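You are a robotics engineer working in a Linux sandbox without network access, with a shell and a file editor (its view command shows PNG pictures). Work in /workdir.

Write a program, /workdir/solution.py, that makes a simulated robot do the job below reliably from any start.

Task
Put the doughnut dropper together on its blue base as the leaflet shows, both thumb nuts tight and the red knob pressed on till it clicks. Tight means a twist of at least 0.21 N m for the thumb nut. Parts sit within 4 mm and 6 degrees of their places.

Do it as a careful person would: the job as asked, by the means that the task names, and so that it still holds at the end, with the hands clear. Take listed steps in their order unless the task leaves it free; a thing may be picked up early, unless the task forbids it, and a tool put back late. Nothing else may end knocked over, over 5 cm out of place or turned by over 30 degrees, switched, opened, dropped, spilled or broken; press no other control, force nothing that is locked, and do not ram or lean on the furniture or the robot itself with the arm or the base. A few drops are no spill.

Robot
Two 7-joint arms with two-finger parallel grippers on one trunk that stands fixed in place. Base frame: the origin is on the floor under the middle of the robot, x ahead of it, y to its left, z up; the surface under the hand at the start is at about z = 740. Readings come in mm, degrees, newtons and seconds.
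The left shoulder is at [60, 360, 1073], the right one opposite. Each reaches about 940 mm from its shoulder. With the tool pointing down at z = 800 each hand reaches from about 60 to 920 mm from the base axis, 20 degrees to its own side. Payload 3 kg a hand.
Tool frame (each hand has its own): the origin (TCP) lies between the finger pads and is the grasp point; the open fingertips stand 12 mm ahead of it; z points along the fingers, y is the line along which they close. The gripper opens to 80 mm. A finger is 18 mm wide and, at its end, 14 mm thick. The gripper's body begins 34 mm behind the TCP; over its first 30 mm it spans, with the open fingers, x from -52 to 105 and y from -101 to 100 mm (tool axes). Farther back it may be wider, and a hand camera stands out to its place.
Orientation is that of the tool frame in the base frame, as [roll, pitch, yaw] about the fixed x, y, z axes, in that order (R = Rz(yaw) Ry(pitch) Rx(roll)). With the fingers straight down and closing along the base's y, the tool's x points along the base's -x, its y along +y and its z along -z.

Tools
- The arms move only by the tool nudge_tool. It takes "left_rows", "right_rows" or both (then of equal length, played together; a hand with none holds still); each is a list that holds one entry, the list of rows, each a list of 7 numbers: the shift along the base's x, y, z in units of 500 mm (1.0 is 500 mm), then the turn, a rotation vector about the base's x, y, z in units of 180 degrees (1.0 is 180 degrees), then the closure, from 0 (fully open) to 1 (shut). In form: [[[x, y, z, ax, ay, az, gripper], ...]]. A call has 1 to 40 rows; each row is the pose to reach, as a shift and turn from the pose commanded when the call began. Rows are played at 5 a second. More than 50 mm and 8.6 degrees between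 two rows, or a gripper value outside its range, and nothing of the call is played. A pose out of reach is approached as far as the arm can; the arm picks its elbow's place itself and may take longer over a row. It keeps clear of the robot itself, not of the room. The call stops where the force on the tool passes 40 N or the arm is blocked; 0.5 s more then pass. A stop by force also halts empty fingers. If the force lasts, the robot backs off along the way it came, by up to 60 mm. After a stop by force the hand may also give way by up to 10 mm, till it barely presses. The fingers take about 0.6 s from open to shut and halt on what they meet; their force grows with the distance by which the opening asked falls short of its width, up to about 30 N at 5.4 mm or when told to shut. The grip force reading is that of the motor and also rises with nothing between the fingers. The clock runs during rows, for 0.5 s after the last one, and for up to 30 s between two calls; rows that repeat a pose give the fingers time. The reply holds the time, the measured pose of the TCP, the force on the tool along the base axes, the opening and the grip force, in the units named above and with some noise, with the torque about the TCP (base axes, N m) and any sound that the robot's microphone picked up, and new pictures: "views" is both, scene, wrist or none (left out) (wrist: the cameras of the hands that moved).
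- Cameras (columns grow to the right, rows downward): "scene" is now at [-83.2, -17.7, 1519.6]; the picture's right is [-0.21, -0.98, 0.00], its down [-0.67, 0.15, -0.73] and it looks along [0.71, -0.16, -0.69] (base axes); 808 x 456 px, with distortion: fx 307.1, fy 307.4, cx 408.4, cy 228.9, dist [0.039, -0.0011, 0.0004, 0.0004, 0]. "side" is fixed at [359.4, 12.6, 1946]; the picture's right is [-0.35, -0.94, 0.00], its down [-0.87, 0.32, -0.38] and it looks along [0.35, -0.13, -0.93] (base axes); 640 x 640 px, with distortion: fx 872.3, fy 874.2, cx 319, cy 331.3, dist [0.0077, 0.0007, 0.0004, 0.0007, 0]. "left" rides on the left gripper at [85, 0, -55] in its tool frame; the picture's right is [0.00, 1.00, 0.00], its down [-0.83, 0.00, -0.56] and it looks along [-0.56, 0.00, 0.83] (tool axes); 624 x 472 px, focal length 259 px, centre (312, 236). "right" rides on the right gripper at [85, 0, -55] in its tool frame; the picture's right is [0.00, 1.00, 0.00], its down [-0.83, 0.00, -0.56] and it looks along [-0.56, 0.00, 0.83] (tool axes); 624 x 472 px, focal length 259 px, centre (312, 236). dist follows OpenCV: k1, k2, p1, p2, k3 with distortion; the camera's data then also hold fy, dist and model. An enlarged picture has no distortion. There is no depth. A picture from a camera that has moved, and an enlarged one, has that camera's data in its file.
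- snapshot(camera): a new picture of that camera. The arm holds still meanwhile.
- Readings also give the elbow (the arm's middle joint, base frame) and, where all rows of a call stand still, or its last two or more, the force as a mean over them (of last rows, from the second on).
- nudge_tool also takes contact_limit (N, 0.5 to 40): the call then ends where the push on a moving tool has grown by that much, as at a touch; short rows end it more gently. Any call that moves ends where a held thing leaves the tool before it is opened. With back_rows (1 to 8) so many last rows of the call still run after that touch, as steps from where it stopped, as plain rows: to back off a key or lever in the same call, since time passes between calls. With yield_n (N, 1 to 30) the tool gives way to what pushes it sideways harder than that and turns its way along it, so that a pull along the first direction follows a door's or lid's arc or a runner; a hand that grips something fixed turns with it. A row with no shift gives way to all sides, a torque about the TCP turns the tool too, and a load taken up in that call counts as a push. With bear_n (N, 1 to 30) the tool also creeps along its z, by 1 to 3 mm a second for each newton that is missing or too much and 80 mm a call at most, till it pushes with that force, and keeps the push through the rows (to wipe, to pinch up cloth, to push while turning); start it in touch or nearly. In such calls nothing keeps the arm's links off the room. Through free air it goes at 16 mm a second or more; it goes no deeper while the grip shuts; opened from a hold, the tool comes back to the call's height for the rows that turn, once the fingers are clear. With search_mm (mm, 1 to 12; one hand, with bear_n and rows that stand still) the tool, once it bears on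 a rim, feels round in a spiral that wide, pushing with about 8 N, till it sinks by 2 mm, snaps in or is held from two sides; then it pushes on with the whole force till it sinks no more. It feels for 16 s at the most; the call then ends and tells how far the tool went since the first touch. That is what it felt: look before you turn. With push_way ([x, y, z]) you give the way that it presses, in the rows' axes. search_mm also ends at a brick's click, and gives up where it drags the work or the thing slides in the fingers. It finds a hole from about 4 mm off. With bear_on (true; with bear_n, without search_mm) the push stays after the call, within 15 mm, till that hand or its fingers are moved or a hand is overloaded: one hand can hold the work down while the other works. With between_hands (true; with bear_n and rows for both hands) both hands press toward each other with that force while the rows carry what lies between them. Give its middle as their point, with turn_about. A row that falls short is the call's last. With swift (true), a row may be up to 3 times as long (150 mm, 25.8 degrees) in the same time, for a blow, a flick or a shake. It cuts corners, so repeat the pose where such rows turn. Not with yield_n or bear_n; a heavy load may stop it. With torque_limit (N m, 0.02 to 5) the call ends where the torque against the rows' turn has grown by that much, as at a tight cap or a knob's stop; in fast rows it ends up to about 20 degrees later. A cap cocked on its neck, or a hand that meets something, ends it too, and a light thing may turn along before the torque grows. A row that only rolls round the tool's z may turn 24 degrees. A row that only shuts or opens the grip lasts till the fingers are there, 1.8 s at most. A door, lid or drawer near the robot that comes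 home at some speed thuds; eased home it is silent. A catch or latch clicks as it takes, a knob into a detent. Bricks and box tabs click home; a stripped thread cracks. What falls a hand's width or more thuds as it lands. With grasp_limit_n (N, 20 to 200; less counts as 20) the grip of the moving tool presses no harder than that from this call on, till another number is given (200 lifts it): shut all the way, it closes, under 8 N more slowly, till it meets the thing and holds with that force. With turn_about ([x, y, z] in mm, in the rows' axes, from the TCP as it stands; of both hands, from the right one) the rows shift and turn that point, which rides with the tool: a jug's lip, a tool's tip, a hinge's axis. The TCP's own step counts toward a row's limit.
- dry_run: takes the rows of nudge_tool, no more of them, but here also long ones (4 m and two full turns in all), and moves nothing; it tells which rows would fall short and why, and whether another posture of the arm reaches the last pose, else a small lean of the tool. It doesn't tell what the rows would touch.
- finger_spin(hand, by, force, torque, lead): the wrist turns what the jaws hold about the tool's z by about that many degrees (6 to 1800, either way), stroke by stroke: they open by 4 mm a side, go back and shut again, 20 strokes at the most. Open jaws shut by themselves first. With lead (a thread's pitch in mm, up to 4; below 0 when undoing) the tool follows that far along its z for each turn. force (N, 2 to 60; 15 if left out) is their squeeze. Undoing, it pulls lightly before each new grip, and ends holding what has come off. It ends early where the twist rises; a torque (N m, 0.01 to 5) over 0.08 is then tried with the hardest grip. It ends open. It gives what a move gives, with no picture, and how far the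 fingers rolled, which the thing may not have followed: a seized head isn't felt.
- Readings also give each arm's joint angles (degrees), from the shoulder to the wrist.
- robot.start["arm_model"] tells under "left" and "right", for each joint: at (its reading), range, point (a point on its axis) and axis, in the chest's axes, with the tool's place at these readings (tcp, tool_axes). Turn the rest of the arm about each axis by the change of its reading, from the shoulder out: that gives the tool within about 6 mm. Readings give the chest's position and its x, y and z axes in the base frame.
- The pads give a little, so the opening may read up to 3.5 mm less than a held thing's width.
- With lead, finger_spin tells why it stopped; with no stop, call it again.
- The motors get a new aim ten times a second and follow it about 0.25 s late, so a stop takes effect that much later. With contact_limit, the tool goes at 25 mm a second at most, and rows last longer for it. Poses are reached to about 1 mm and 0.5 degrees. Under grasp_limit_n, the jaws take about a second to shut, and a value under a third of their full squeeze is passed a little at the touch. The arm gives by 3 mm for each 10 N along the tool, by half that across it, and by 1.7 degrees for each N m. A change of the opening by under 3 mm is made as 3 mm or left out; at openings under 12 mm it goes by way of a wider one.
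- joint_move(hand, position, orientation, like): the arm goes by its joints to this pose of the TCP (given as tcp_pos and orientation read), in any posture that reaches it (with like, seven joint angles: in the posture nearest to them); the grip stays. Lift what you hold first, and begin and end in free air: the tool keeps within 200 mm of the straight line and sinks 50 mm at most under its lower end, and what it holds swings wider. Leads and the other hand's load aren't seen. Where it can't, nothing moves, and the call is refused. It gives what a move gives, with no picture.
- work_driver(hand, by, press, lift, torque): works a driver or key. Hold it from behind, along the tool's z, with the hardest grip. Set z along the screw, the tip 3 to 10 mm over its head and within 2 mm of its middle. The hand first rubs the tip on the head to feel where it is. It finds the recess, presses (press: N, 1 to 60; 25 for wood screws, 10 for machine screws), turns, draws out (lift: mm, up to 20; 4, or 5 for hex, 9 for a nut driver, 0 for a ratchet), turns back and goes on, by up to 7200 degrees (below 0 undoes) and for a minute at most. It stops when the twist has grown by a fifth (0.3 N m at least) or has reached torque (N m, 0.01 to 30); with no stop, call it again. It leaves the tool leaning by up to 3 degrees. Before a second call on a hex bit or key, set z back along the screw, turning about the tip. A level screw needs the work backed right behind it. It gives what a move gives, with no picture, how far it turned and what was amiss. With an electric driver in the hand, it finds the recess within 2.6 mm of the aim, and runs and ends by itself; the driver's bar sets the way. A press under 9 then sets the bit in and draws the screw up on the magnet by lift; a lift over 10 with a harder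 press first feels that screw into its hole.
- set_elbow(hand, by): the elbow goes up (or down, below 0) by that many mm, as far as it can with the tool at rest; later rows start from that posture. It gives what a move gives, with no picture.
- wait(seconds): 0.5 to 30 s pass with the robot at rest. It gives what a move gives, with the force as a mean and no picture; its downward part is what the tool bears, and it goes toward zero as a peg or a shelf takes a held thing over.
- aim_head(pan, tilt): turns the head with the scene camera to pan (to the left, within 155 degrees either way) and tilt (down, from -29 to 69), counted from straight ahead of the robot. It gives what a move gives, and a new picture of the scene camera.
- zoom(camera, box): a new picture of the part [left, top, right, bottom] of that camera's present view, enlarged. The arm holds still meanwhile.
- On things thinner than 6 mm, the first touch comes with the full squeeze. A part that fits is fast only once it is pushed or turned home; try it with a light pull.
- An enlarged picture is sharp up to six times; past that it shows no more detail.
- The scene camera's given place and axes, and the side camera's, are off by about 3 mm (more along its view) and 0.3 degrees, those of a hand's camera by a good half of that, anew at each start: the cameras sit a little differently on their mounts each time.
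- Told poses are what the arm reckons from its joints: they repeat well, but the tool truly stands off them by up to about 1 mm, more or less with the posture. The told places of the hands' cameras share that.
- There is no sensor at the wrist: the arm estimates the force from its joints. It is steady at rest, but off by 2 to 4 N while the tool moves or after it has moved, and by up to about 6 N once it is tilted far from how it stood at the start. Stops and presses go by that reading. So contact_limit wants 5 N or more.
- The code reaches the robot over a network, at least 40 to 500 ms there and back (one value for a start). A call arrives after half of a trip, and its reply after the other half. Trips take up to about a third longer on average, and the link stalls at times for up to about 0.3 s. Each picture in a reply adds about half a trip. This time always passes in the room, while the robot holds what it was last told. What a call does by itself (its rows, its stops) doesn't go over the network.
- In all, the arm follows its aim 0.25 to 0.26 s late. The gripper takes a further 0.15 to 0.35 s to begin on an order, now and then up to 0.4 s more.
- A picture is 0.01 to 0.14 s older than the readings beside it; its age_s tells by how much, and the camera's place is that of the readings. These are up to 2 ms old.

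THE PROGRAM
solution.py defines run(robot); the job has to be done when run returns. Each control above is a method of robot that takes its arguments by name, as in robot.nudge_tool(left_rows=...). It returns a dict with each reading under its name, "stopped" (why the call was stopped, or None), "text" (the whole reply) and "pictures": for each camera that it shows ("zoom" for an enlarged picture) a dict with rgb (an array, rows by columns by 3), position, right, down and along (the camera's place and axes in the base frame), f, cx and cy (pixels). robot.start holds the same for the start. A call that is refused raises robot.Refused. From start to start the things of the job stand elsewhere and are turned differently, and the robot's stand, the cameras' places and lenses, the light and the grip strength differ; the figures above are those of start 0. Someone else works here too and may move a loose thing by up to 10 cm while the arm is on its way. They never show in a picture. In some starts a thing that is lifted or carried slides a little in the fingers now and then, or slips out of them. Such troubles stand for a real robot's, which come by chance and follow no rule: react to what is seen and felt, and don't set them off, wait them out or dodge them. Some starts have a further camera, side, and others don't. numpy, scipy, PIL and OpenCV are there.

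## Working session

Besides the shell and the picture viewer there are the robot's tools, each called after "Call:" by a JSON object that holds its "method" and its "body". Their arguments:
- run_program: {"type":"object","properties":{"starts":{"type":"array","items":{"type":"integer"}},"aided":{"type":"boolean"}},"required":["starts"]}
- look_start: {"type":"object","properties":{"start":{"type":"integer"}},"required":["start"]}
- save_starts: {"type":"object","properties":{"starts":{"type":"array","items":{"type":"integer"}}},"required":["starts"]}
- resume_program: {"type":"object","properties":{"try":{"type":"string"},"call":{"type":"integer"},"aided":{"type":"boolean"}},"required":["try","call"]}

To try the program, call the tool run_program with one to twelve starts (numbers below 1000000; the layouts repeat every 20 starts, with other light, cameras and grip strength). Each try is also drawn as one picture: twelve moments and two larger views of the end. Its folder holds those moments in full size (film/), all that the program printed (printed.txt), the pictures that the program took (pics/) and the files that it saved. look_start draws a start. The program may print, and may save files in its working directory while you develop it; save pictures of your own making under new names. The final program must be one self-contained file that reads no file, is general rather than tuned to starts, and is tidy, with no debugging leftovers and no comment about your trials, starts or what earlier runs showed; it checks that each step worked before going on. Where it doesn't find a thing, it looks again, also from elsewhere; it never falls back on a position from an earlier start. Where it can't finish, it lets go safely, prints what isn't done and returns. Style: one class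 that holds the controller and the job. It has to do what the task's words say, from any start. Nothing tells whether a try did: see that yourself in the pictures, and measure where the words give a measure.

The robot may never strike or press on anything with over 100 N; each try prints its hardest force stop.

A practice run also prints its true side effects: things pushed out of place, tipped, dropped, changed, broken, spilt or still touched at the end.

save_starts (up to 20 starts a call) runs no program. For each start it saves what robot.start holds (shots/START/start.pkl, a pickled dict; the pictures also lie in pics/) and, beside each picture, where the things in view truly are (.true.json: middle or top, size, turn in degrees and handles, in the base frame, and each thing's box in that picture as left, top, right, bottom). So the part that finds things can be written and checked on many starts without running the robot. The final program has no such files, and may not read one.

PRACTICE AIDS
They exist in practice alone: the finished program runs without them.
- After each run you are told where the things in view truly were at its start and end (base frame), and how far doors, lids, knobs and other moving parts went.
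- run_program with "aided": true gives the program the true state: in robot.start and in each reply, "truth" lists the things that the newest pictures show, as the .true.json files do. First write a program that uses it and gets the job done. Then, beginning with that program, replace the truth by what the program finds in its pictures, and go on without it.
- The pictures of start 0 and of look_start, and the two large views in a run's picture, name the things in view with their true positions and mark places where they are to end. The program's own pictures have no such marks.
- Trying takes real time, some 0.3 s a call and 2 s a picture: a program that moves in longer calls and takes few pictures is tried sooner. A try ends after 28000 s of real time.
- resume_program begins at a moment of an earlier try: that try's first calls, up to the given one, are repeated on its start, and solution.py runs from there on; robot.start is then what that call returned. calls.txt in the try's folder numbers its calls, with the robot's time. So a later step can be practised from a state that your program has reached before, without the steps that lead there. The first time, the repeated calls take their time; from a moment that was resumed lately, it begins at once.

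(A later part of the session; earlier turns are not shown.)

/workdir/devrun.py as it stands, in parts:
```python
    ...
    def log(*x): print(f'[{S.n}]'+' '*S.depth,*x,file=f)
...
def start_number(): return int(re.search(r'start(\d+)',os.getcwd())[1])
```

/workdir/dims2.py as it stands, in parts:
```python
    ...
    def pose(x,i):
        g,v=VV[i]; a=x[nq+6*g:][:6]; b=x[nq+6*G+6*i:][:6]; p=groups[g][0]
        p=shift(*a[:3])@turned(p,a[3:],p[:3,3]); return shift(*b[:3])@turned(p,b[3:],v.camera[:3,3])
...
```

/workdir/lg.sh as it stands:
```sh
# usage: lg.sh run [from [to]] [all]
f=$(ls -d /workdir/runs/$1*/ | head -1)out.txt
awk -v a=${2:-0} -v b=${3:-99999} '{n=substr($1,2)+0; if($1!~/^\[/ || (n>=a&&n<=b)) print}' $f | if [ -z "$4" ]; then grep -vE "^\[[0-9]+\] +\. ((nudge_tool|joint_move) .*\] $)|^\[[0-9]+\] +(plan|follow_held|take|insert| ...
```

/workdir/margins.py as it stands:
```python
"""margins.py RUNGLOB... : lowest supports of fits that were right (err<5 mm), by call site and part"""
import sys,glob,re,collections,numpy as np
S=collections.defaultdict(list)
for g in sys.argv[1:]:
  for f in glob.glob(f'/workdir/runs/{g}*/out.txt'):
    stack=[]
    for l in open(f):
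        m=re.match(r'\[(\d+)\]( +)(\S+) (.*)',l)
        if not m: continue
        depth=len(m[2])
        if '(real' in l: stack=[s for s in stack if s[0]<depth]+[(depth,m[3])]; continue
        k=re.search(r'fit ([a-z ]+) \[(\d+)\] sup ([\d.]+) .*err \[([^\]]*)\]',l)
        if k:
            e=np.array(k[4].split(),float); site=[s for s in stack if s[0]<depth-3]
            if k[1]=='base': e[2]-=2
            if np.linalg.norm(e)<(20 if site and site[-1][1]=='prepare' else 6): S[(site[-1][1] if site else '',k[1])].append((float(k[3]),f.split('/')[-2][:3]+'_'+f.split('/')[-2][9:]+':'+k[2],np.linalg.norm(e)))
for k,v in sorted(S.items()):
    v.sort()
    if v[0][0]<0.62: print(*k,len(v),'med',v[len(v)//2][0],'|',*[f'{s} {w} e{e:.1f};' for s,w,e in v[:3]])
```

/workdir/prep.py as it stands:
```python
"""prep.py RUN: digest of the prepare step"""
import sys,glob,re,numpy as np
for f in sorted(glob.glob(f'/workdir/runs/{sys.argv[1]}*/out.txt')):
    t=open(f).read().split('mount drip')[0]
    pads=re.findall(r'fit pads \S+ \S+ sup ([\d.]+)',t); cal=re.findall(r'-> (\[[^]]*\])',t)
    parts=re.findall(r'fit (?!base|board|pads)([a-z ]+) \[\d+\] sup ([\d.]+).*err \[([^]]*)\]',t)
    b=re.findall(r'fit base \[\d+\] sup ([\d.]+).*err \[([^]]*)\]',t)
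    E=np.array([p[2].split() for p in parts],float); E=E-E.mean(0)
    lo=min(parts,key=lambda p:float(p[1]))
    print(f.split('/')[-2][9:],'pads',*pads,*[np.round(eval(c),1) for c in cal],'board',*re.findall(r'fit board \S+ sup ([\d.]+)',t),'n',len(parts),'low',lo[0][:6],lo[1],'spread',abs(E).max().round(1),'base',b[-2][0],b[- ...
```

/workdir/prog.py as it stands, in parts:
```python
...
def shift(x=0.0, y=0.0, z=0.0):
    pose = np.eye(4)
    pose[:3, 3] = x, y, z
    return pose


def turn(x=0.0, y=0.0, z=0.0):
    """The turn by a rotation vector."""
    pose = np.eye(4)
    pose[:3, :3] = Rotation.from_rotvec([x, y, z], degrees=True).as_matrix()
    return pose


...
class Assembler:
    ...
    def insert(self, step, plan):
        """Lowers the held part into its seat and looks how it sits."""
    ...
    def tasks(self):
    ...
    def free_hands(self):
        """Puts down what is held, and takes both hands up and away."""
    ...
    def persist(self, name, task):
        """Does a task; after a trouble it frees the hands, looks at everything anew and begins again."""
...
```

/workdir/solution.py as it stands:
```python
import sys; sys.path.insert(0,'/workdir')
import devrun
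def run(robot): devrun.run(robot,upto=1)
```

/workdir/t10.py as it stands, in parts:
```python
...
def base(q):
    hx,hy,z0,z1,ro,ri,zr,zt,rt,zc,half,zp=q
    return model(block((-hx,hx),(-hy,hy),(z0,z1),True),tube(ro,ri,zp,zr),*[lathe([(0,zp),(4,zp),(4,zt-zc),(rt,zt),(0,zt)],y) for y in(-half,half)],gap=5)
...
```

Call:
{"method": "run_program", "body": {"starts": [236,300,301,302,303,304,305,306,307,308,309,310], "aided": true}}

```text
start 236: the program ran to its end; ended at 48 s after 22 calls; force stops 0; side effects: none; picture: runs/036_start236/film.png
truly, at the start (base frame, mm): dropper base middle [748.0, -121.0, 807.0], turned -89.0 degrees; drip pan middle [691.0, 168.0, 764.0], turned -89.0 degrees; bridge plate middle [697.0, -377.0, 770.0], turned -89.0 degrees; forming sleeve middle [788.0, -290.0, 774.0], turned -89.0 degrees; batter hopper middle [817.0, 136.0, 795.0], turned -89.0 degrees; dropper plunger middle [817.0, -444.0, 839.0], turned 1.0 degrees; spacer tube middle [734.0, 34.0, 787.0], turned -89.0 degrees; spacer tube middle [794.0, 36.0, 787.0], turned -89.0 degrees; plunger knob middle [790.0, -370.0, 766.0], turned -179.0 degrees; thumb nut middle [668.0, 77.0, 760.0], turned -179.0 degrees; thumb nut middle [670.0, 17.0, 760.0], turned -179.0 degrees; doughnut dropper board middle [808.0, -119.0, 762.0], turned -89.0 degrees
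truly, at the end (base frame, mm): dropper base middle [748.0, -121.0, 807.0], turned -89.0 degrees; drip pan middle [691.0, 168.0, 764.0], turned -89.0 degrees; bridge plate middle [697.0, -377.0, 770.0], turned -89.0 degrees; forming sleeve middle [788.0, -290.0, 774.0], turned -89.0 degrees; batter hopper middle [817.0, 136.0, 795.0], turned -89.0 degrees; dropper plunger middle [817.0, -444.0, 839.0], turned 1.0 degrees; spacer tube middle [734.0, 34.0, 787.0], turned -89.0 degrees; spacer tube middle [794.0, 36.0, 787.0], turned -89.0 degrees; plunger knob middle [790.0, -370.0, 766.0], turned -179.0 degrees; thumb nut middle [668.0, 77.0, 760.0], turned -179.0 degrees; thumb nut middle [670.0, 17.0, 760.0], turned -179.0 degrees; doughnut dropper board middle [808.0, -119.0, 762.0], turned -89.0 degrees; leaflet middle [1108.0, -135.0, 873.0], turned -91.0 degrees
The dropper is put together.

start 300: the program ran to its end; ended at 46 s after 22 calls; force stops 0; side effects: none; picture: runs/036_start300/film.png
truly, at the start (base frame, mm): dropper base middle [746.0, -129.0, 807.0], turned -89.0 degrees; drip pan middle [693.0, 160.0, 764.0], turned -89.0 degrees; bridge plate middle [691.0, -385.0, 770.0], turned -89.0 degrees; forming sleeve middle [783.0, -299.0, 774.0], turned -89.0 degrees; batter hopper middle [818.0, 126.0, 795.0], turned -89.0 degrees; dropper plunger middle [810.0, -454.0, 839.0], turned 1.0 degrees; spacer tube middle [734.0, 25.0, 787.0], turned -89.0 degrees; spacer tube middle [794.0, 26.0, 787.0], turned -89.0 degrees; plunger knob middle [784.0, -379.0, 766.0], turned -179.0 degrees; thumb nut middle [669.0, 70.0, 760.0], turned -179.0 degrees; thumb nut middle [670.0, 10.0, 760.0], turned -179.0 degrees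; doughnut dropper board middle [806.0, -129.0, 762.0], turned -89.0 degrees
truly, at the end (base frame, mm): dropper base middle [746.0, -129.0, 807.0], turned -89.0 degrees; drip pan middle [693.0, 160.0, 764.0], turned -89.0 degrees; bridge plate middle [691.0, -385.0, 770.0], turned -89.0 degrees; forming sleeve middle [783.0, -299.0, 774.0], turned -89.0 degrees; batter hopper middle [818.0, 126.0, 795.0], turned -89.0 degrees; dropper plunger middle [810.0, -454.0, 839.0], turned 1.0 degrees; spacer tube middle [734.0, 25.0, 787.0], turned -89.0 degrees; spacer tube middle [794.0, 26.0, 787.0], turned -89.0 degrees; plunger knob middle [784.0, -379.0, 766.0], turned -179.0 degrees; thumb nut middle [669.0, 70.0, 760.0], turned -179.0 degrees; thumb nut middle [670.0, 10.0, 760.0], turned -179.0 degrees; doughnut dropper board middle [806.0, -129.0, 762.0], turned -89.0 degrees; leaflet middle [1105.0, -125.0, 873.0], turned -83.0 degrees
The dropper is put together.

start 301: the program ran to its end; ended at 46 s after 22 calls; force stops 0; side effects: none; picture: runs/036_start301/film.png
truly, at the start (base frame, mm): dropper base middle [762.0, -128.0, 807.0], turned -89.0 degrees; drip pan middle [709.0, 162.0, 764.0], turned -89.0 degrees; bridge plate middle [706.0, -383.0, 770.0], turned -89.0 degrees; forming sleeve middle [798.0, -297.0, 774.0], turned -89.0 degrees; batter hopper middle [834.0, 128.0, 795.0], turned -89.0 degrees; dropper plunger middle [825.0, -452.0, 839.0], turned 1.0 degrees; spacer tube middle [750.0, 27.0, 787.0], turned -89.0 degrees; spacer tube middle [810.0, 28.0, 787.0], turned -89.0 degrees; plunger knob middle [799.0, -377.0, 766.0], turned -179.0 degrees; thumb nut middle [685.0, 72.0, 760.0], turned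 -179.0 degrees; thumb nut middle [685.0, 12.0, 760.0], turned -179.0 degrees
truly, at the end (base frame, mm): dropper base middle [762.0, -128.0, 807.0], turned -89.0 degrees; drip pan middle [709.0, 162.0, 764.0], turned -89.0 degrees; bridge plate middle [706.0, -383.0, 770.0], turned -89.0 degrees; forming sleeve middle [798.0, -297.0, 774.0], turned -89.0 degrees; batter hopper middle [834.0, 128.0, 795.0], turned -89.0 degrees; dropper plunger middle [825.0, -452.0, 839.0], turned 1.0 degrees; spacer tube middle [750.0, 27.0, 787.0], turned -89.0 degrees; spacer tube middle [810.0, 28.0, 787.0], turned -89.0 degrees; plunger knob middle [799.0, -377.0, 766.0], turned -179.0 degrees; thumb nut middle [685.0, 72.0, 760.0], turned -179.0 degrees; thumb nut middle [685.0, 12.0, 760.0], turned -179.0 degrees; doughnut dropper board middle [822.0, -127.0, 762.0], turned -89.0 degrees; leaflet middle [1114.0, -169.0, 873.0], turned -92.0 degrees
The dropper is put together.

start 302: the program ran to its end; ended at 45 s after 24 calls; force stops 0; side effects: none; picture: runs/036_start302/film.png
truly, at the start (base frame, mm): dropper base middle [745.0, -222.0, 807.0], turned -92.0 degrees; drip pan middle [708.0, 70.0, 764.0], turned -92.0 degrees; bridge plate middle [677.0, -474.0, 770.0], turned -92.0 degrees; forming sleeve middle [773.0, -393.0, 774.0], turned -92.0 degrees; batter hopper middle [831.0, 30.0, 795.0], turned -92.0 degrees; dropper plunger middle [792.0, -549.0, 839.0], turned -2.0 degrees; spacer tube middle [742.0, -66.0, 787.0], turned -92.0 degrees; spacer tube middle [802.0, -69.0, 787.0], turned -92.0 degrees; plunger knob middle [770.0, -473.0, 766.0], turned 178.0 degrees; thumb nut middle [679.0, -19.0, 760.0], turned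 178.0 degrees; thumb nut middle [676.0, -79.0, 760.0], turned 178.0 degrees
truly, at the end (base frame, mm): dropper base middle [745.0, -222.0, 807.0], turned -92.0 degrees; drip pan middle [708.0, 70.0, 764.0], turned -92.0 degrees; bridge plate middle [677.0, -474.0, 770.0], turned -92.0 degrees; forming sleeve middle [773.0, -393.0, 774.0], turned -92.0 degrees; batter hopper middle [831.0, 30.0, 795.0], turned -92.0 degrees; dropper plunger middle [792.0, -549.0, 839.0], turned -2.0 degrees; spacer tube middle [742.0, -66.0, 787.0], turned -92.0 degrees; spacer tube middle [802.0, -69.0, 787.0], turned -92.0 degrees; plunger knob middle [770.0, -473.0, 766.0], turned 178.0 degrees; thumb nut middle [679.0, -19.0, 760.0], turned 178.0 degrees; thumb nut middle [676.0, -79.0, 760.0], turned 178.0 degrees; doughnut dropper board middle [805.0, -224.0, 762.0], turned -92.0 degrees; leaflet middle [1098.0, -249.0, 873.0], turned -90.0 degrees
The dropper is put together.

start 303: the program ran to its end; ended at 44 s after 22 calls; force stops 0; side effects: none; picture: runs/036_start303/film.png
truly, at the start (base frame, mm): dropper base middle [772.0, -133.0, 807.0], turned -89.0 degrees; drip pan middle [717.0, 157.0, 764.0], turned -89.0 degrees; bridge plate middle [719.0, -389.0, 770.0], turned -89.0 degrees; forming sleeve middle [810.0, -302.0, 774.0], turned -89.0 degrees; batter hopper middle [843.0, 124.0, 795.0], turned -89.0 degrees; dropper plunger middle [838.0, -456.0, 839.0], turned 1.0 degrees; spacer tube middle [760.0, 22.0, 787.0], turned -89.0 degrees; spacer tube middle [820.0, 23.0, 787.0], turned -89.0 degrees; plunger knob middle [812.0, -382.0, 766.0], turned -179.0 degrees; thumb nut middle [694.0, 66.0, 760.0], turned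 -179.0 degrees; thumb nut middle [695.0, 6.0, 760.0], turned -179.0 degrees; doughnut dropper board middle [832.0, -131.0, 762.0], turned -89.0 degrees
truly, at the end (base frame, mm): dropper base middle [772.0, -133.0, 807.0], turned -89.0 degrees; drip pan middle [717.0, 157.0, 764.0], turned -89.0 degrees; bridge plate middle [719.0, -389.0, 770.0], turned -89.0 degrees; forming sleeve middle [810.0, -302.0, 774.0], turned -89.0 degrees; batter hopper middle [843.0, 124.0, 795.0], turned -89.0 degrees; dropper plunger middle [838.0, -456.0, 839.0], turned 1.0 degrees; spacer tube middle [760.0, 22.0, 787.0], turned -89.0 degrees; spacer tube middle [820.0, 23.0, 787.0], turned -89.0 degrees; plunger knob middle [812.0, -382.0, 766.0], turned -179.0 degrees; thumb nut middle [694.0, 66.0, 760.0], turned -179.0 degrees; thumb nut middle [695.0, 6.0, 760.0], turned -179.0 degrees; doughnut dropper board middle [832.0, -131.0, 762.0], turned -89.0 degrees; leaflet middle [1110.0, -128.0, 873.0], turned -90.0 degrees
The dropper is put together.

start 304: the program ran to its end; ended at 43 s after 22 calls; force stops 0; side effects: none; picture: runs/036_start304/film.png
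truly, at the start (base frame, mm): dropper base middle [762.0, -126.0, 807.0], turned -88.0 degrees; drip pan middle [704.0, 163.0, 764.0], turned -88.0 degrees; bridge plate middle [711.0, -383.0, 770.0], turned -88.0 degrees; forming sleeve middle [801.0, -295.0, 774.0], turned -88.0 degrees; batter hopper middle [830.0, 131.0, 795.0], turned -88.0 degrees; dropper plunger middle [830.0, -449.0, 839.0], turned 2.0 degrees; spacer tube middle [747.0, 29.0, 787.0], turned -88.0 degrees; spacer tube middle [807.0, 30.0, 787.0], turned -88.0 degrees; plunger knob middle [803.0, -375.0, 766.0], turned -178.0 degrees; thumb nut middle [681.0, 72.0, 760.0], turned -178.0 degrees; thumb nut middle [683.0, 12.0, 760.0], turned -178.0 degrees
truly, at the end (base frame, mm): dropper base middle [762.0, -126.0, 807.0], turned -88.0 degrees; drip pan middle [704.0, 163.0, 764.0], turned -88.0 degrees; bridge plate middle [711.0, -383.0, 770.0], turned -88.0 degrees; forming sleeve middle [801.0, -295.0, 774.0], turned -88.0 degrees; batter hopper middle [830.0, 131.0, 795.0], turned -88.0 degrees; dropper plunger middle [830.0, -449.0, 839.0], turned 2.0 degrees; spacer tube middle [747.0, 29.0, 787.0], turned -88.0 degrees; spacer tube middle [807.0, 30.0, 787.0], turned -88.0 degrees; plunger knob middle [803.0, -375.0, 766.0], turned -178.0 degrees; thumb nut middle [681.0, 72.0, 760.0], turned -178.0 degrees; thumb nut middle [683.0, 12.0, 760.0], turned -178.0 degrees; doughnut dropper board middle [822.0, -124.0, 762.0], turned -88.0 degrees; leaflet middle [1112.0, -177.0, 873.0], turned -91.0 degrees
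The dropper is put together.

start 305: the program ran to its end; ended at 44 s after 23 calls; force stops 0; side effects: none; picture: runs/036_start305/film.png
truly, at the start (base frame, mm): dropper base middle [776.0, -120.0, 807.0], turned -90.0 degrees; drip pan middle [728.0, 171.0, 764.0], turned -90.0 degrees; bridge plate middle [717.0, -374.0, 770.0], turned -90.0 degrees; forming sleeve middle [810.0, -290.0, 774.0], turned -90.0 degrees; batter hopper middle [852.0, 135.0, 795.0], turned -90.0 degrees; dropper plunger middle [835.0, -445.0, 839.0], turned 0.0 degrees; spacer tube middle [767.0, 35.0, 787.0], turned -90.0 degrees; spacer tube middle [827.0, 35.0, 787.0], turned -90.0 degrees; plunger knob middle [810.0, -370.0, 766.0], turned 180.0 degrees; thumb nut middle [702.0, 81.0, 760.0], turned 180.0 degrees; thumb nut middle [702.0, 21.0, 760.0], turned 180.0 degrees
truly, at the end (base frame, mm): dropper base middle [776.0, -120.0, 807.0], turned -90.0 degrees; drip pan middle [728.0, 171.0, 764.0], turned -90.0 degrees; bridge plate middle [717.0, -374.0, 770.0], turned -90.0 degrees; forming sleeve middle [810.0, -290.0, 774.0], turned -90.0 degrees; batter hopper middle [852.0, 135.0, 795.0], turned -90.0 degrees; dropper plunger middle [835.0, -445.0, 839.0], turned 0.0 degrees; spacer tube middle [767.0, 35.0, 787.0], turned -90.0 degrees; spacer tube middle [827.0, 35.0, 787.0], turned -90.0 degrees; plunger knob middle [810.0, -370.0, 766.0], turned 180.0 degrees; thumb nut middle [702.0, 81.0, 760.0], turned 180.0 degrees; thumb nut middle [702.0, 21.0, 760.0], turned 180.0 degrees; doughnut dropper board middle [836.0, -120.0, 762.0], turned -90.0 degrees; leaflet middle [1110.0, -128.0, 873.0], turned -90.0 degrees
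The dropper is put together.

start 306: the program ran to its end; ended at 49 s after 24 calls; force stops 0; side effects: none; picture: runs/036_start306/film.png
truly, at the start (base frame, mm): dropper base middle [757.0, -121.0, 807.0], turned -90.0 degrees; drip pan middle [704.0, 169.0, 764.0], turned -90.0 degrees; bridge plate middle [701.0, -376.0, 770.0], turned -90.0 degrees; forming sleeve middle [793.0, -290.0, 774.0], turned -90.0 degrees; batter hopper middle [830.0, 135.0, 795.0], turned -90.0 degrees; dropper plunger middle [819.0, -445.0, 839.0], turned 0.0 degrees; spacer tube middle [745.0, 34.0, 787.0], turned -90.0 degrees; spacer tube middle [805.0, 35.0, 787.0], turned -90.0 degrees; plunger knob middle [794.0, -370.0, 766.0], turned -180.0 degrees; thumb nut middle [680.0, 79.0, 760.0], turned -180.0 degrees; thumb nut middle [681.0, 19.0, 760.0], turned -180.0 degrees; doughnut dropper board middle [817.0, -120.0, 762.0], turned -90.0 degrees
truly, at the end (base frame, mm): dropper base middle [757.0, -121.0, 807.0], turned -90.0 degrees; drip pan middle [704.0, 169.0, 764.0], turned -90.0 degrees; bridge plate middle [701.0, -376.0, 770.0], turned -90.0 degrees; forming sleeve middle [793.0, -290.0, 774.0], turned -90.0 degrees; batter hopper middle [830.0, 135.0, 795.0], turned -90.0 degrees; dropper plunger middle [819.0, -445.0, 839.0], turned 0.0 degrees; spacer tube middle [745.0, 34.0, 787.0], turned -90.0 degrees; spacer tube middle [805.0, 35.0, 787.0], turned -90.0 degrees; plunger knob middle [794.0, -370.0, 766.0], turned -180.0 degrees; thumb nut middle [680.0, 79.0, 760.0], turned -180.0 degrees; thumb nut middle [681.0, 19.0, 760.0], turned -180.0 degrees; doughnut dropper board middle [817.0, -120.0, 762.0], turned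 -90.0 degrees; leaflet middle [1093.0, -172.0, 873.0], turned -90.0 degrees
The dropper is put together.

start 307: the program ran to its end; ended at 51 s after 22 calls; force stops 0; side effects: none; picture: runs/036_start307/film.png
truly, at the start (base frame, mm): dropper base middle [775.0, -129.0, 807.0], turned -90.0 degrees; drip pan middle [723.0, 161.0, 764.0], turned -90.0 degrees; bridge plate middle [718.0, -384.0, 770.0], turned -90.0 degrees; forming sleeve middle [811.0, -298.0, 774.0], turned -90.0 degrees; batter hopper middle [848.0, 127.0, 795.0], turned -90.0 degrees; dropper plunger middle [837.0, -453.0, 839.0], turned 0.0 degrees; spacer tube middle [764.0, 26.0, 787.0], turned -90.0 degrees; spacer tube middle [824.0, 27.0, 787.0], turned -90.0 degrees; plunger knob middle [811.0, -378.0, 766.0], turned -180.0 degrees; thumb nut middle [698.0, 71.0, 760.0], turned -180.0 degrees; thumb nut middle [699.0, 11.0, 760.0], turned -180.0 degrees; doughnut dropper board middle [835.0, -128.0, 762.0], turned -90.0 degrees
truly, at the end (base frame, mm): dropper base middle [775.0, -129.0, 807.0], turned -90.0 degrees; drip pan middle [723.0, 161.0, 764.0], turned -90.0 degrees; bridge plate middle [718.0, -384.0, 770.0], turned -90.0 degrees; forming sleeve middle [811.0, -298.0, 774.0], turned -90.0 degrees; batter hopper middle [848.0, 127.0, 795.0], turned -90.0 degrees; dropper plunger middle [837.0, -453.0, 839.0], turned 0.0 degrees; spacer tube middle [764.0, 26.0, 787.0], turned -90.0 degrees; spacer tube middle [824.0, 27.0, 787.0], turned -90.0 degrees; plunger knob middle [811.0, -378.0, 766.0], turned -180.0 degrees; thumb nut middle [698.0, 71.0, 760.0], turned -180.0 degrees; thumb nut middle [699.0, 11.0, 760.0], turned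 -180.0 degrees; doughnut dropper board middle [835.0, -128.0, 762.0], turned -90.0 degrees; leaflet middle [1110.0, -128.0, 873.0], turned -90.0 degrees
The dropper is put together.

start 308: the program ran to its end; ended at 44 s after 22 calls; force stops 0; side effects: none; picture: runs/036_start308/film.png
truly, at the start (base frame, mm): dropper base middle [745.0, -125.0, 807.0], turned -92.0 degrees; drip pan middle [706.0, 167.0, 764.0], turned -92.0 degrees; bridge plate middle [678.0, -377.0, 770.0], turned -92.0 degrees; forming sleeve middle [774.0, -296.0, 774.0], turned -92.0 degrees; batter hopper middle [830.0, 127.0, 795.0], turned -92.0 degrees; dropper plunger middle [793.0, -452.0, 839.0], turned -2.0 degrees; spacer tube middle [741.0, 30.0, 787.0], turned -92.0 degrees; spacer tube middle [801.0, 28.0, 787.0], turned -92.0 degrees; plunger knob middle [771.0, -376.0, 766.0], turned 178.0 degrees; thumb nut middle [678.0, 78.0, 760.0], turned 178.0 degrees; thumb nut middle [676.0, 18.0, 760.0], turned 178.0 degrees
truly, at the end (base frame, mm): dropper base middle [745.0, -125.0, 807.0], turned -92.0 degrees; drip pan middle [706.0, 167.0, 764.0], turned -92.0 degrees; bridge plate middle [678.0, -377.0, 770.0], turned -92.0 degrees; forming sleeve middle [774.0, -296.0, 774.0], turned -92.0 degrees; batter hopper middle [830.0, 127.0, 795.0], turned -92.0 degrees; dropper plunger middle [793.0, -452.0, 839.0], turned -2.0 degrees; spacer tube middle [741.0, 30.0, 787.0], turned -92.0 degrees; spacer tube middle [801.0, 28.0, 787.0], turned -92.0 degrees; plunger knob middle [771.0, -376.0, 766.0], turned 178.0 degrees; thumb nut middle [678.0, 78.0, 760.0], turned 178.0 degrees; thumb nut middle [676.0, 18.0, 760.0], turned 178.0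 degrees; doughnut dropper board middle [805.0, -127.0, 762.0], turned -92.0 degrees; leaflet middle [1095.0, -129.0, 873.0], turned -89.0 degrees
The dropper is put together.

start 309: the program ran to its end; ended at 49 s after 20 calls; force stops 0; side effects: none; picture: runs/036_start309/film.png
truly, at the start (base frame, mm): dropper base middle [734.0, -122.0, 807.0], turned -93.0 degrees; drip pan middle [702.0, 170.0, 764.0], turned -93.0 degrees; bridge plate middle [661.0, -373.0, 770.0], turned -93.0 degrees; forming sleeve middle [759.0, -294.0, 774.0], turned -93.0 degrees; batter hopper middle [824.0, 128.0, 795.0], turned -93.0 degrees; dropper plunger middle [775.0, -450.0, 839.0], turned -3.0 degrees; spacer tube middle [734.0, 33.0, 787.0], turned -93.0 degrees; spacer tube middle [794.0, 29.0, 787.0], turned -93.0 degrees; plunger knob middle [754.0, -374.0, 766.0], turned 177.0 degrees; thumb nut middle [671.0, 82.0, 760.0], turned 177.0 degrees; thumb nut middle [668.0, 22.0, 760.0], turned 177.0 degrees; doughnut dropper board middle [794.0, -126.0, 762.0], turned -93.0 degrees
truly, at the end (base frame, mm): dropper base middle [734.0, -122.0, 807.0], turned -93.0 degrees; drip pan middle [702.0, 170.0, 764.0], turned -93.0 degrees; bridge plate middle [661.0, -373.0, 770.0], turned -93.0 degrees; forming sleeve middle [759.0, -294.0, 774.0], turned -93.0 degrees; batter hopper middle [824.0, 128.0, 795.0], turned -93.0 degrees; dropper plunger middle [775.0, -450.0, 839.0], turned -3.0 degrees; spacer tube middle [734.0, 33.0, 787.0], turned -93.0 degrees; spacer tube middle [794.0, 29.0, 787.0], turned -93.0 degrees; plunger knob middle [754.0, -374.0, 766.0], turned 177.0 degrees; thumb nut middle [671.0, 82.0, 760.0],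 turned 177.0 degrees; thumb nut middle [668.0, 22.0, 760.0], turned 177.0 degrees; doughnut dropper board middle [794.0, -126.0, 762.0], turned -93.0 degrees; leaflet middle [1108.0, -139.0, 873.0], turned -96.0 degrees
The dropper is put together.

start 310: the program ran to its end; ended at 56 s after 20 calls; force stops 0; side effects: none; picture: runs/036_start310/film.png
truly, at the start (base frame, mm): dropper base middle [761.0, -125.0, 807.0], turned -89.0 degrees; drip pan middle [707.0, 164.0, 764.0], turned -89.0 degrees; bridge plate middle [706.0, -381.0, 770.0], turned -89.0 degrees; forming sleeve middle [798.0, -295.0, 774.0], turned -89.0 degrees; batter hopper middle [832.0, 131.0, 795.0], turned -89.0 degrees; dropper plunger middle [825.0, -449.0, 839.0], turned 1.0 degrees; spacer tube middle [749.0, 30.0, 787.0], turned -89.0 degrees; spacer tube middle [809.0, 30.0, 787.0], turned -89.0 degrees; plunger knob middle [799.0, -375.0, 766.0], turned -179.0 degrees; thumb nut middle [683.0, 74.0, 760.0], turned -179.0 degrees; thumb nut middle [684.0, 14.0, 760.0], turned -179.0 degrees
truly, at the end (base frame, mm): dropper base middle [761.0, -125.0, 807.0], turned -89.0 degrees; drip pan middle [707.0, 164.0, 764.0], turned -89.0 degrees; bridge plate middle [706.0, -381.0, 770.0], turned -89.0 degrees; forming sleeve middle [798.0, -295.0, 774.0], turned -89.0 degrees; batter hopper middle [832.0, 131.0, 795.0], turned -89.0 degrees; dropper plunger middle [825.0, -449.0, 839.0], turned 1.0 degrees; spacer tube middle [749.0, 30.0, 787.0], turned -89.0 degrees; spacer tube middle [809.0, 30.0, 787.0], turned -89.0 degrees; plunger knob middle [799.0, -375.0, 766.0], turned -179.0 degrees; thumb nut middle [683.0, 74.0, 760.0],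 turned -179.0 degrees; thumb nut middle [684.0, 14.0, 760.0], turned -179.0 degrees; doughnut dropper board middle [821.0, -124.0, 762.0], turned -89.0 degrees; leaflet middle [1110.0, -128.0, 873.0], turned -90.0 degrees
The dropper is put together.
```

```bash
cd /workdir && cp tmp/solution_v33_ok.py solution.py; python3 prep.py 036
```

```text
236 pads 1.0 1.0 1.0 [ 3.9 -0.5 -6.7] [ 0.3 -0.8 -0.2] board 0.77 n 10 low plunge 0.64 spread 3.5 base 0.91 0.94 [1.4 0.1 3.5]
300 pads 1.0 1.0 1.0 1.0 [-2.9  0.1  3. ] [-0.3  1.   1. ] board 0.92 n 10 low plunge 0.66 spread 1.9 base 0.93 0.87 [-0.2 -1.1  3.4]
301 pads 1.0 1.0 0.99 0.99 [ 0.8  2.3 -2.8] [ 1.5  0.8 -1.4] board 0.94 n 10 low plunge 0.65 spread 2.9 base 0.9 0.93 [0.2 1.3 2.6]
302 pads 1.0 1.0 0.99 0.99 [ 0.2  0.4 -1.8] [-0.7  1.2  2.6] board 0.95 n 10 low plunge 0.58 spread 4.0 base 0.85 0.85 [ 0.6 -0.1  3.3]
303 pads 1.0 1.0 1.0 1.0 [-1.7 -0.  -1.7] [-0.2  0.4 -1.3] board 0.95 n 10 low plunge 0.66 spread 2.9 base 0.89 0.93 [0.8 0.2 2.6]
304 pads 1.0 1.0 1.0 1.0 [ 1.3  1.8 -1. ] [ 0.6 -1.2 -0.8] board 0.96 n 10 low plunge 0.65 spread 4.2 base 0.87 0.91 [-0.6 -0.6  2. ]
305 pads 1.0 1.0 1.0 1.0 [-0.5 -1.3  2.1] [-1.2 -0.5  1.5] board 0.96 n 10 low plunge 0.7 spread 3.1 base 0.86 0.83 [0.6 1.2 3.2]
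306 pads 1.0 1.0 1.0 1.0 [-2.3  0.2  3. ] [-0.5  1.8 -3. ] board 0.96 n 10 low plunge 0.66 spread 3.2 base 0.93 0.87 [-0.7  1.1  1.9]
307 pads 1.0 1.0 1.0 1.0 [0.8 0.7 2. ] [-0.4 -0.5 -1. ] board 0.96 n 10 low plunge 0.64 spread 4.0 base 0.84 0.81 [-0.3  0.3  1.4]
308 pads 1.0 1.0 1.0 1.0 [ 0.2 -0.5 -1.1] [-0.9 -0.7 -0.6] board 0.9 n 10 low plunge 0.61 spread 3.4 base 0.89 0.91 [0.3 0.7 2.6]
309 pads 1.0 1.0 1.0 [-1.9 -1.   1.1] [-0.4 -0.3 -0.8] board 0.94 n 10 low plunge 0.62 spread 2.6 base 0.86 0.87 [-0.  -0.6  1.7]
310 pads 1.0 1.0 0.99 [-0.1  0.   0.9] [1.6 1.5 0.9] board 0.93 n 10 low plunge 0.69 spread 3.1 base 0.89 0.91 [-0.3 -0.4  2.4]
```

```bash
cd /workdir && grep -B6 -E "TROUBLE (it isn't where|the fingers didn't|something is in)" runs/0[123]*/out.txt | grep -E "TRUTH|TROUBLE" | sed -E 's/ +/ /g; s/runs.//; s/.out.txt.//' | cut -c1-130 | head -40; grep -h -E "Trouble" runs/026*/printed.txt runs/033*/printed.txt | sort | uniq -c
```

```text
018_start8[148] TROUBLE it isn't where it was
020_start17[477] TRUTH moved forming sleeve [868.0, -305.0, 774.0] yaw -103.0 tilt 0
020_start17[482] TROUBLE the fingers didn't close on it as they should
029_start111[266] TRUTH moved forming sleeve [799.0, -302.0, 774.0] yaw -79.0 tilt 0
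029_start111[267] TRUTH moved forming sleeve [805.0, -305.0, 774.0] yaw -79.0 tilt 0
029_start111[268] TROUBLE the fingers didn't close on it as they should
      1 Trouble in the task to find the parts: the hand doesn't see the base where the head did.
      1 Trouble in the task to fit the batter hopper: it slipped out of the fingers.
      3 Trouble in the task to fit the bridge plate: it slipped out of the fingers.
      1 Trouble in the task to fit the drip pan: it doesn't seem to sit right.
      1 Trouble in the task to fit the drip pan: it isn't where it was.
      1 Trouble in the task to fit the drip pan: the fingers didn't close on it as they should.
      2 Trouble in the task to fit the forming sleeve: it slipped out of the fingers.
      2 Trouble in the task to fit the forming sleeve: the fingers didn't close on it as they should.
      3 Trouble in the task to fit the plunger: it slipped out of the fingers.
      2 Trouble in the task to fit the spacer tube: it slipped out of the fingers.
      1 Trouble in the task to fit the thumb nut: it isn't where it was.
      4 Trouble in the task to fit the thumb nut: it slipped out of the fingers.
```

```bash
cd /workdir; cat > solution.py <<'EOF'
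import sys; sys.path.insert(0,'/workdir')
import devrun
from prog import *
C={311:(0,(-35,40,15)),312:(0,(60,-20,-20)),313:(2,(50,30,10)),314:(3,(-30,-30,-8))}
def act(a,log):
    T=list(a.tasks()); k,(x,y,w)=C[devrun.start_number()]
    for i,t in enumerate(T):
        if not a.persist(*t): log('FAILED'); break
        if i==k: a.base.pose=shift(x,y)@a.base.pose@turn(z=w); log('CORRUPT')
    a.free_hands()
def run(robot): devrun.run(robot,upto=5,action=act)
EOF
```

```text
(no output)
```

Call:
{"method": "run_program", "body": {"starts": [311,312,313,314], "aided": true}}

```text
start 311: the program ran to its end; ended at 504 s after 208 calls; force stops 0; side effects: none; picture: runs/037_start311/film.png
truly, at the start (base frame, mm): dropper base middle [749.0, -119.0, 807.0], turned -92.0 degrees; drip pan middle [708.0, 173.0, 764.0], turned -92.0 degrees; bridge plate middle [682.0, -372.0, 770.0], turned -92.0 degrees; forming sleeve middle [778.0, -290.0, 774.0], turned -92.0 degrees; batter hopper middle [832.0, 134.0, 795.0], turned -92.0 degrees; dropper plunger middle [798.0, -445.0, 839.0], turned -2.0 degrees; spacer tube middle [744.0, 37.0, 787.0], turned -92.0 degrees; spacer tube middle [804.0, 35.0, 787.0], turned -92.0 degrees; plunger knob middle [775.0, -370.0, 766.0], turned 178.0 degrees; thumb nut middle [680.0, 84.0, 760.0], turned 178.0 degrees; thumb nut middle [678.0, 24.0, 760.0], turned 178.0 degrees; doughnut dropper board middle [808.0, -121.0, 762.0], turned -92.0 degrees
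truly, at the end (base frame, mm): dropper base middle [749.0, -119.0, 807.0], turned -92.0 degrees; drip pan middle [748.0, -119.0, 779.0], turned -148.0 degrees; bridge plate middle [748.0, -118.0, 841.0], turned -92.0 degrees; forming sleeve middle [778.0, -290.0, 774.0], turned -92.0 degrees; batter hopper middle [832.0, 134.0, 795.0], turned -92.0 degrees; dropper plunger middle [798.0, -445.0, 839.0], turned -2.0 degrees; spacer tube middle [746.0, -199.0, 802.0], turned -117.0 degrees; spacer tube middle [751.0, -38.0, 802.0], turned -160.0 degrees; plunger knob middle [775.0, -370.0, 766.0], turned 178.0 degrees; thumb nut middle [680.0, 84.0, 760.0], turned 178.0 degrees; thumb nut middle [678.0, 24.0, 760.0], turned 178.0 degrees
truly, parts that move: pedal bin lid turns from 0 (shut) to 94 (open) degrees: -0 at the start, -0 to -0 on the way, -0 at the end
Trouble in the task to fit the drip pan: the base isn't where it was.

start 312: the program ran to its end; ended at 1175 s after 383 calls; force stops 1, the hardest at 40 N; side effects: none; picture: runs/037_start312/film.png
truly, at the start (base frame, mm): dropper base middle [765.0, -124.0, 807.0], turned -91.0 degrees; drip pan middle [719.0, 166.0, 764.0], turned -91.0 degrees; bridge plate middle [704.0, -378.0, 770.0], turned -91.0 degrees; forming sleeve middle [798.0, -295.0, 774.0], turned -91.0 degrees; batter hopper middle [843.0, 130.0, 795.0], turned -91.0 degrees; dropper plunger middle [821.0, -450.0, 839.0], turned -1.0 degrees; spacer tube middle [757.0, 31.0, 787.0], turned -91.0 degrees; spacer tube middle [817.0, 30.0, 787.0], turned -91.0 degrees; plunger knob middle [797.0, -375.0, 766.0], turned 179.0 degrees; thumb nut middle [692.0, 77.0, 760.0], turned 179.0 degrees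; thumb nut middle [692.0, 17.0, 760.0], turned 179.0 degrees
truly, at the end (base frame, mm): dropper base middle [756.0, -42.0, 807.0], turned -79.0 degrees; drip pan middle [757.0, -42.0, 779.0], turned 148.0 degrees; bridge plate middle [756.0, -43.0, 841.0], turned -79.0 degrees; forming sleeve middle [790.0, -249.0, 774.0], turned -92.0 degrees; batter hopper middle [841.0, 175.0, 795.0], turned -92.0 degrees; dropper plunger middle [810.0, -404.0, 839.0], turned -1.0 degrees; spacer tube middle [772.0, -120.0, 802.0], turned -124.0 degrees; spacer tube middle [740.0, 36.0, 802.0], turned -35.0 degrees; plunger knob middle [787.0, -329.0, 766.0], turned 178.0 degrees; thumb nut middle [689.0, 124.0, 760.0], turned 178.0 degrees; thumb nut middle [687.0, 65.0, 760.0], turned 162.0 degrees
Trouble in the task to fit the drip pan: the arm was stopped in row 7 (right hand): the force on the tool passed its limit at 40 N (the readings are from after the stop); the commanded pose is now the measured one.

start 313: the program ran to its end; ended at 400 s after 179 calls; force stops 0; side effects: none; picture: runs/037_start313/film.png
truly, at the start (base frame, mm): dropper base middle [771.0, -122.0, 807.0], turned -90.0 degrees; drip pan middle [723.0, 169.0, 764.0], turned -90.0 degrees; bridge plate middle [712.0, -376.0, 770.0], turned -90.0 degrees; forming sleeve middle [806.0, -292.0, 774.0], turned -90.0 degrees; batter hopper middle [848.0, 133.0, 795.0], turned -90.0 degrees; dropper plunger middle [830.0, -447.0, 839.0], turned 0.0 degrees; spacer tube middle [762.0, 33.0, 787.0], turned -90.0 degrees; spacer tube middle [822.0, 33.0, 787.0], turned -90.0 degrees; plunger knob middle [805.0, -372.0, 766.0], turned 180.0 degrees; thumb nut middle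 [697.0, 79.0, 760.0], turned 180.0 degrees; thumb nut middle [697.0, 19.0, 760.0], turned 180.0 degrees; doughnut dropper board middle [831.0, -122.0, 762.0], turned -90.0 degrees
truly, at the end (base frame, mm): dropper base middle [771.0, -122.0, 807.0], turned -90.0 degrees; drip pan middle [772.0, -121.0, 779.0], turned -135.0 degrees; bridge plate middle [772.0, -122.0, 841.0], turned -90.0 degrees; forming sleeve middle [806.0, -292.0, 774.0], turned -90.0 degrees; batter hopper middle [848.0, 133.0, 795.0], turned -90.0 degrees; dropper plunger middle [830.0, -447.0, 839.0], turned 0.0 degrees; spacer tube middle [771.0, -202.0, 802.0], turned -134.0 degrees; spacer tube middle [772.0, -42.0, 802.0], turned 141.0 degrees; plunger knob middle [805.0, -372.0, 766.0], turned 180.0 degrees; thumb nut middle [697.0, 79.0, 760.0], turned 180.0 degrees; thumb nut middle [697.0, 19.0, 760.0], turned 180.0 degrees
Trouble in the task to fit the spacer tube: the base isn't where it was.

start 314: the program ran to its end; ended at 430 s after 180 calls; force stops 1, the hardest at 40 N; side effects: none; picture: runs/037_start314/film.png
truly, at the start (base frame, mm): dropper base middle [746.0, -122.0, 807.0], turned -91.0 degrees; drip pan middle [702.0, 169.0, 764.0], turned -91.0 degrees; bridge plate middle [683.0, -375.0, 770.0], turned -91.0 degrees; forming sleeve middle [777.0, -292.0, 774.0], turned -91.0 degrees; batter hopper middle [826.0, 132.0, 795.0], turned -91.0 degrees; dropper plunger middle [799.0, -448.0, 839.0], turned -1.0 degrees; spacer tube middle [739.0, 34.0, 787.0], turned -91.0 degrees; spacer tube middle [799.0, 32.0, 787.0], turned -91.0 degrees; plunger knob middle [776.0, -372.0, 766.0], turned 179.0 degrees; thumb nut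 middle [675.0, 80.0, 760.0], turned 179.0 degrees; thumb nut middle [674.0, 20.0, 760.0], turned 179.0 degrees; doughnut dropper board middle [806.0, -123.0, 762.0], turned -91.0 degrees
truly, at the end (base frame, mm): dropper base middle [746.0, -122.0, 807.0], turned -91.0 degrees; drip pan middle [746.0, -121.0, 779.0], turned -153.0 degrees; bridge plate middle [745.0, -122.0, 841.0], turned -91.0 degrees; forming sleeve middle [777.0, -292.0, 774.0], turned -91.0 degrees; batter hopper middle [826.0, 132.0, 795.0], turned -91.0 degrees; dropper plunger middle [799.0, -448.0, 839.0], turned -1.0 degrees; spacer tube middle [744.0, -201.0, 802.0], turned -107.0 degrees; spacer tube middle [747.0, -42.0, 802.0], turned -154.0 degrees; plunger knob middle [776.0, -372.0, 766.0], turned 179.0 degrees; thumb nut middle [675.0, 80.0, 760.0], turned 179.0 degrees; thumb nut middle [674.0, 20.0, 760.0], turned 179.0 degrees
truly, parts that move: pedal bin lid turns from 0 (shut) to 94 (open) degrees: -0 at the start, -0 to -0 on the way, -0 at the end
Trouble in the task to fit the bridge plate: the base isn't where it was.
Trouble in the task to fit the bridge plate: the arm was stopped in row 1 (right hand): the force on the tool passed its limit at 40 N (the readings are from after the stop); the commanded pose is now the measured one.
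```

```bash
cd /workdir && cp tmp/solution_v33_ok.py solution.py; n=$(grep -m1 TROUBLE runs/037_start314/out.txt | sed -E 's/\[([0-9]+)\].*/\1/'); bash lg.sh 037_start314 $((n-6)) $((n+22)) all | grep -v "fit [a-z ]* \[[0-9]*, " | cut -c1-180
```

```text
[121] . nudge_tool r 4 t 270.9 [682.1 -375.9 817.2] o 69.5 F [-1.3, 0.5, -3.9] q [5 34 -7 111 6 35 -95] 
[121] follow_held (real 369s)
[122] fit bridge plate [122] sup 0.84 [682.1 -375.5 814.6] tilt 0.1 d [-0. 0.2 -0.2] err [0.1 0.5 -1.4] ttilt 0
[122] bring bridge plate (real 375s)
[122] plan bridge plate (real 375s)
[122] -> right final cost 0.12 w lift 0 yaw/lean (89, 0) (81, 0) [682.1 -376.1 817.4] [715.8 -152.2 843.2]
[123] . nudge_tool r 16 t 279.9 [537.3 -122.3 787.2] o 69.5 F [-0.5, 0.1, -1.1] q [30 28 -3 130 4 23 -58] 
[124] . nudge_tool r 12 t 283.2 [715. -152.4 904. ] o 69.5 F [-1.9, 0.1, -3.5] q [23 35 -7 94 4 51 -65] 
[124] follow_held (real 390s)
[125] fit bridge plate [125] sup 0.82 [715.1 -152. 901.4] tilt 0.2 d [-0. -0. 0.] err [0.1 -0. -0.6] ttilt 0
[125] insert bridge plate (real 397s)
[126] . nudge_tool r 6 t 290.2 [671.4 -144.4 904.5] o 69.5 F [0.4, -0.7, -3.1] q [25 28 -6 105 3 47 -63] 
[127] fit base [127] sup 0.21 [723.5 -141.7 808.5] tilt 0.0 d [7.6 10.1 -0. ] err [-22.5 -19.7 1.5] ttilt 0
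[127] TROUBLE the base isn't where it was
[127] free_hands (real 407s)
[128] . nudge_tool r 5 {'contact_limit': 25} t 293.3 [671.3 -144.7 934.1] o 69.5 F [0.5, -1.0, -4.8] q [25 26 -6 104 3 50 -63] 
[128] plan bridge plate (real 411s)
[128] -> right STAGE tilt 0 cost 2.06 w lift 6 yaw/lean (81, 0) (45, 0) [671.3 -144.7 934.1] [516.8 183.3 752.4]
[129] . nudge_tool r 18 t 299.1 [516.3 183.2 777.1] o 69.5 F [0.4, -0.4, -2.7] q [54 51 -5 85 5 44 2] 
[129] set_down (real 421s)
[130] . nudge_tool r 6 {'contact_limit': 6} t 301.1 [518. 183.8 752. ] o 69.5 F [0.0, -1.0, 0.5] q [54 55 -4 83 5 42 2] 
[131] . nudge_tool r 2 t 302.2 [517.5 183.5 752. ] o 79.4 F [-0.5, -0.5, 0.0] q [54 54 -4 84 5 42 2] stops so far: 1, the hardest at 40 N | stopped in row 1 (right hand): the force
[131] TRUTH moved bridge plate [518.0, 184.0, 744.0] yaw -135.0 tilt 0
[131] TROUBLE the arm was stopped in row 1 (right hand): the force on the tool passed its limit at 40 N (the readings are from after the stop); the commanded pose is now the measur
[131] free_hands (real 425s)
[132] . nudge_tool r 2 t 303.3 [517.6 183.6 752. ] o 79.6 F [-0.5, -0.8, -0.4] q [54 54 -4 84 5 42 2] stops so far: 1, the hardest at 40 N
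[133] . nudge_tool r 6 {'contact_limit': 25} t 306.9 [517.5 183.2 811.1] o 79.6 F [-0.3, 0.9, -4.0] q [54 48 -4 86 5 46 3] stops so far: 1, the hardest at 40 N
[134] . nudge_tool r 25 t 312.8 [650.3 -269.4 1139.3] o 79.6 F [-0.9, 0.1, -0.6] q [30 7 -22 100 3 73 7] stops so far: 1, the hardest at 40 N
[135] . joint_move r t 316.1 [439.9 -360. 1139.1] o 79.6 F [0.3, 0.6, -2.7] q [-1 -32 1 140 1 72 -90] stops so far: 1, the hardest at 40 N
[135] survey (real 438s)
[136] fit base [136] sup 0.2 [715.2 -151. 808.5] tilt 0.0 d [-0.6 0.8 -0. ] err [-30.8 -29. 1.5] ttilt 0
[137] fit base [137] sup 0.82 [748.6 -122.1 805.5] tilt 0.0 d [32.7 29.7 -3. ] err [2.6 -0.1 -1.5] ttilt 0
[137] measure_base (real 445s)
[138] . joint_move r t 323.8 [650.1 -270. 1139.1] o 79.6 F [-1.3, -0.1, -1.7] q [16 6 -7 100 0 73 8] stops so far: 1, the hardest at 40 N
[139] . nudge_tool r 13 t 327.3 [710. -144.2 941.2] o 79.6 F [0.6, -1.2, -1.4] q [23 31 -5 94 4 55 -14] stops so far: 1, the hardest at 40 N
[141] . nudge_tool r 10 t 330.9 [753.8 -156. 940.7] o 79.6 F [-1.0, -1.2, -1.4] q [12 39 6 82 -4 60 -76] stops so far: 1, the hardest at 40 N
[142] . nudge_tool r 6 t 332.9 [771.1 -160.8 940.5] o 79.6 F [-0.6, -0.8, -1.9] q [10 42 8 76 -6 63 -101] stops so far: 1, the hardest at 40 N
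[143] fit base [140] sup 0.87 [745.3 -121.5 807.8] tilt 0.0 d [-0.1 0.1 0.1] err [-0.7 0.5 0.8] ttilt 0
[143] fit base [143] sup 0.89 [745.4 -121.6 807.8] tilt 0.0 d [0.1 -0. 0. ] err [-0.6 0.4 0.8] ttilt 0
[143] fit plunger [136] sup 0.87 [800.9 -450.7 838.5] tilt 0.0 d [-1. 0.5 -0. ] err [1.9 -2.7 -0.5] ttilt 0
[143] fit batter hopper [136] sup 0.83 [827.4 132.9 795.2] tilt 0.0 d [-0.1 -0.1 0.1] err [1.4 0.9 0.2] ttilt 0
[143] fit forming sleeve [136] sup 0.86 [778.3 -293.6 773.1] tilt 0.0 d [0. -0. 0.] err [1.3 -1.6 -0.9] ttilt 0
[143] fit knob [136] sup 0.76 [775.3 -374. 765.4] tilt 0.0 d [-0.1 0.2 -0. ] err [-0.7 -2. -0.6] ttilt 0
[143] fit thumb nut [136] sup 0.97 [675.5 81.1 759.4] tilt 0.0 d [0. -0. -0.] err [0.5 1.1 -0.6] ttilt 0
[143] fit thumb nut [136] sup 0.94 [674.2 20.8 759.4] tilt 0.0 d [0.1 0. -0. ] err [0.2 0.8 -0.6] ttilt 0
[143] fit bridge plate [136] sup 0.78 [513.3 184.6 749.5] tilt 0.3 d [-5. 0.5 0.1] err [-4.7 0.6 5.5] ttilt 0
[143] mount bridge plate (real 462s)
[143] take bridge plate (real 463s)
[143] plan bridge plate (real 463s)
[143] -> right final cost 0.17 w 70 lift 0 yaw/lean (45, 0) (89, 0) [518.3 184. 752.4] [745.4 -121.6 842.8]
[144] . nudge_tool r 10 t 340.0 [706.6 -217.9 1081.2] o 79.6 F [0.2, -0.6, -2.0] q [13 20 -1 90 0 70 -44] stops so far: 1, the hardest at 40 N
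[145] . nudge_tool r 10 t 342.8 [649.8 -269.8 1139.7] o 79.6 F [0.5, 0.8, -2.2] q [14 7 -6 100 1 74 8] stops so far: 1, the hardest at 40 N
[146] . joint_move r t 344.0 [649.7 -269.6 1139.9] o 79.6 F [0.6, 0.1, -1.6] q [14 6 -6 100 1 73 8] stops so far: 1, the hardest at 40 N
[147] . nudge_tool r 25 t 350.0 [519.4 183.5 817. ] o 79.6 F [-0.4, 0.0, -1.6] q [41 48 11 86 -10 47 11] stops so far: 1, the hardest at 40 N
[148] fit bridge plate [148] sup 0.63 [516.9 181.9 747.9] tilt 0.3 d [-1.3 -2.1 -1.6] err [-1.1 -2.1 3.9] ttilt 0
[148] plan bridge plate (real 477s)
[148] -> right final cost 0.37 w 70 lift 0 yaw/lean (45, 0) (89, 0) [517. 181.9 752.9] [745.4 -121.6 844.8]
[149] . nudge_tool r 25 t 357.3 [649.6 -270.4 1139.6] o 79.6 F [0.4, 0.8, -1.0] q [12 6 -4 100 0 73 9] stops so far: 1, the hardest at 40 N
```

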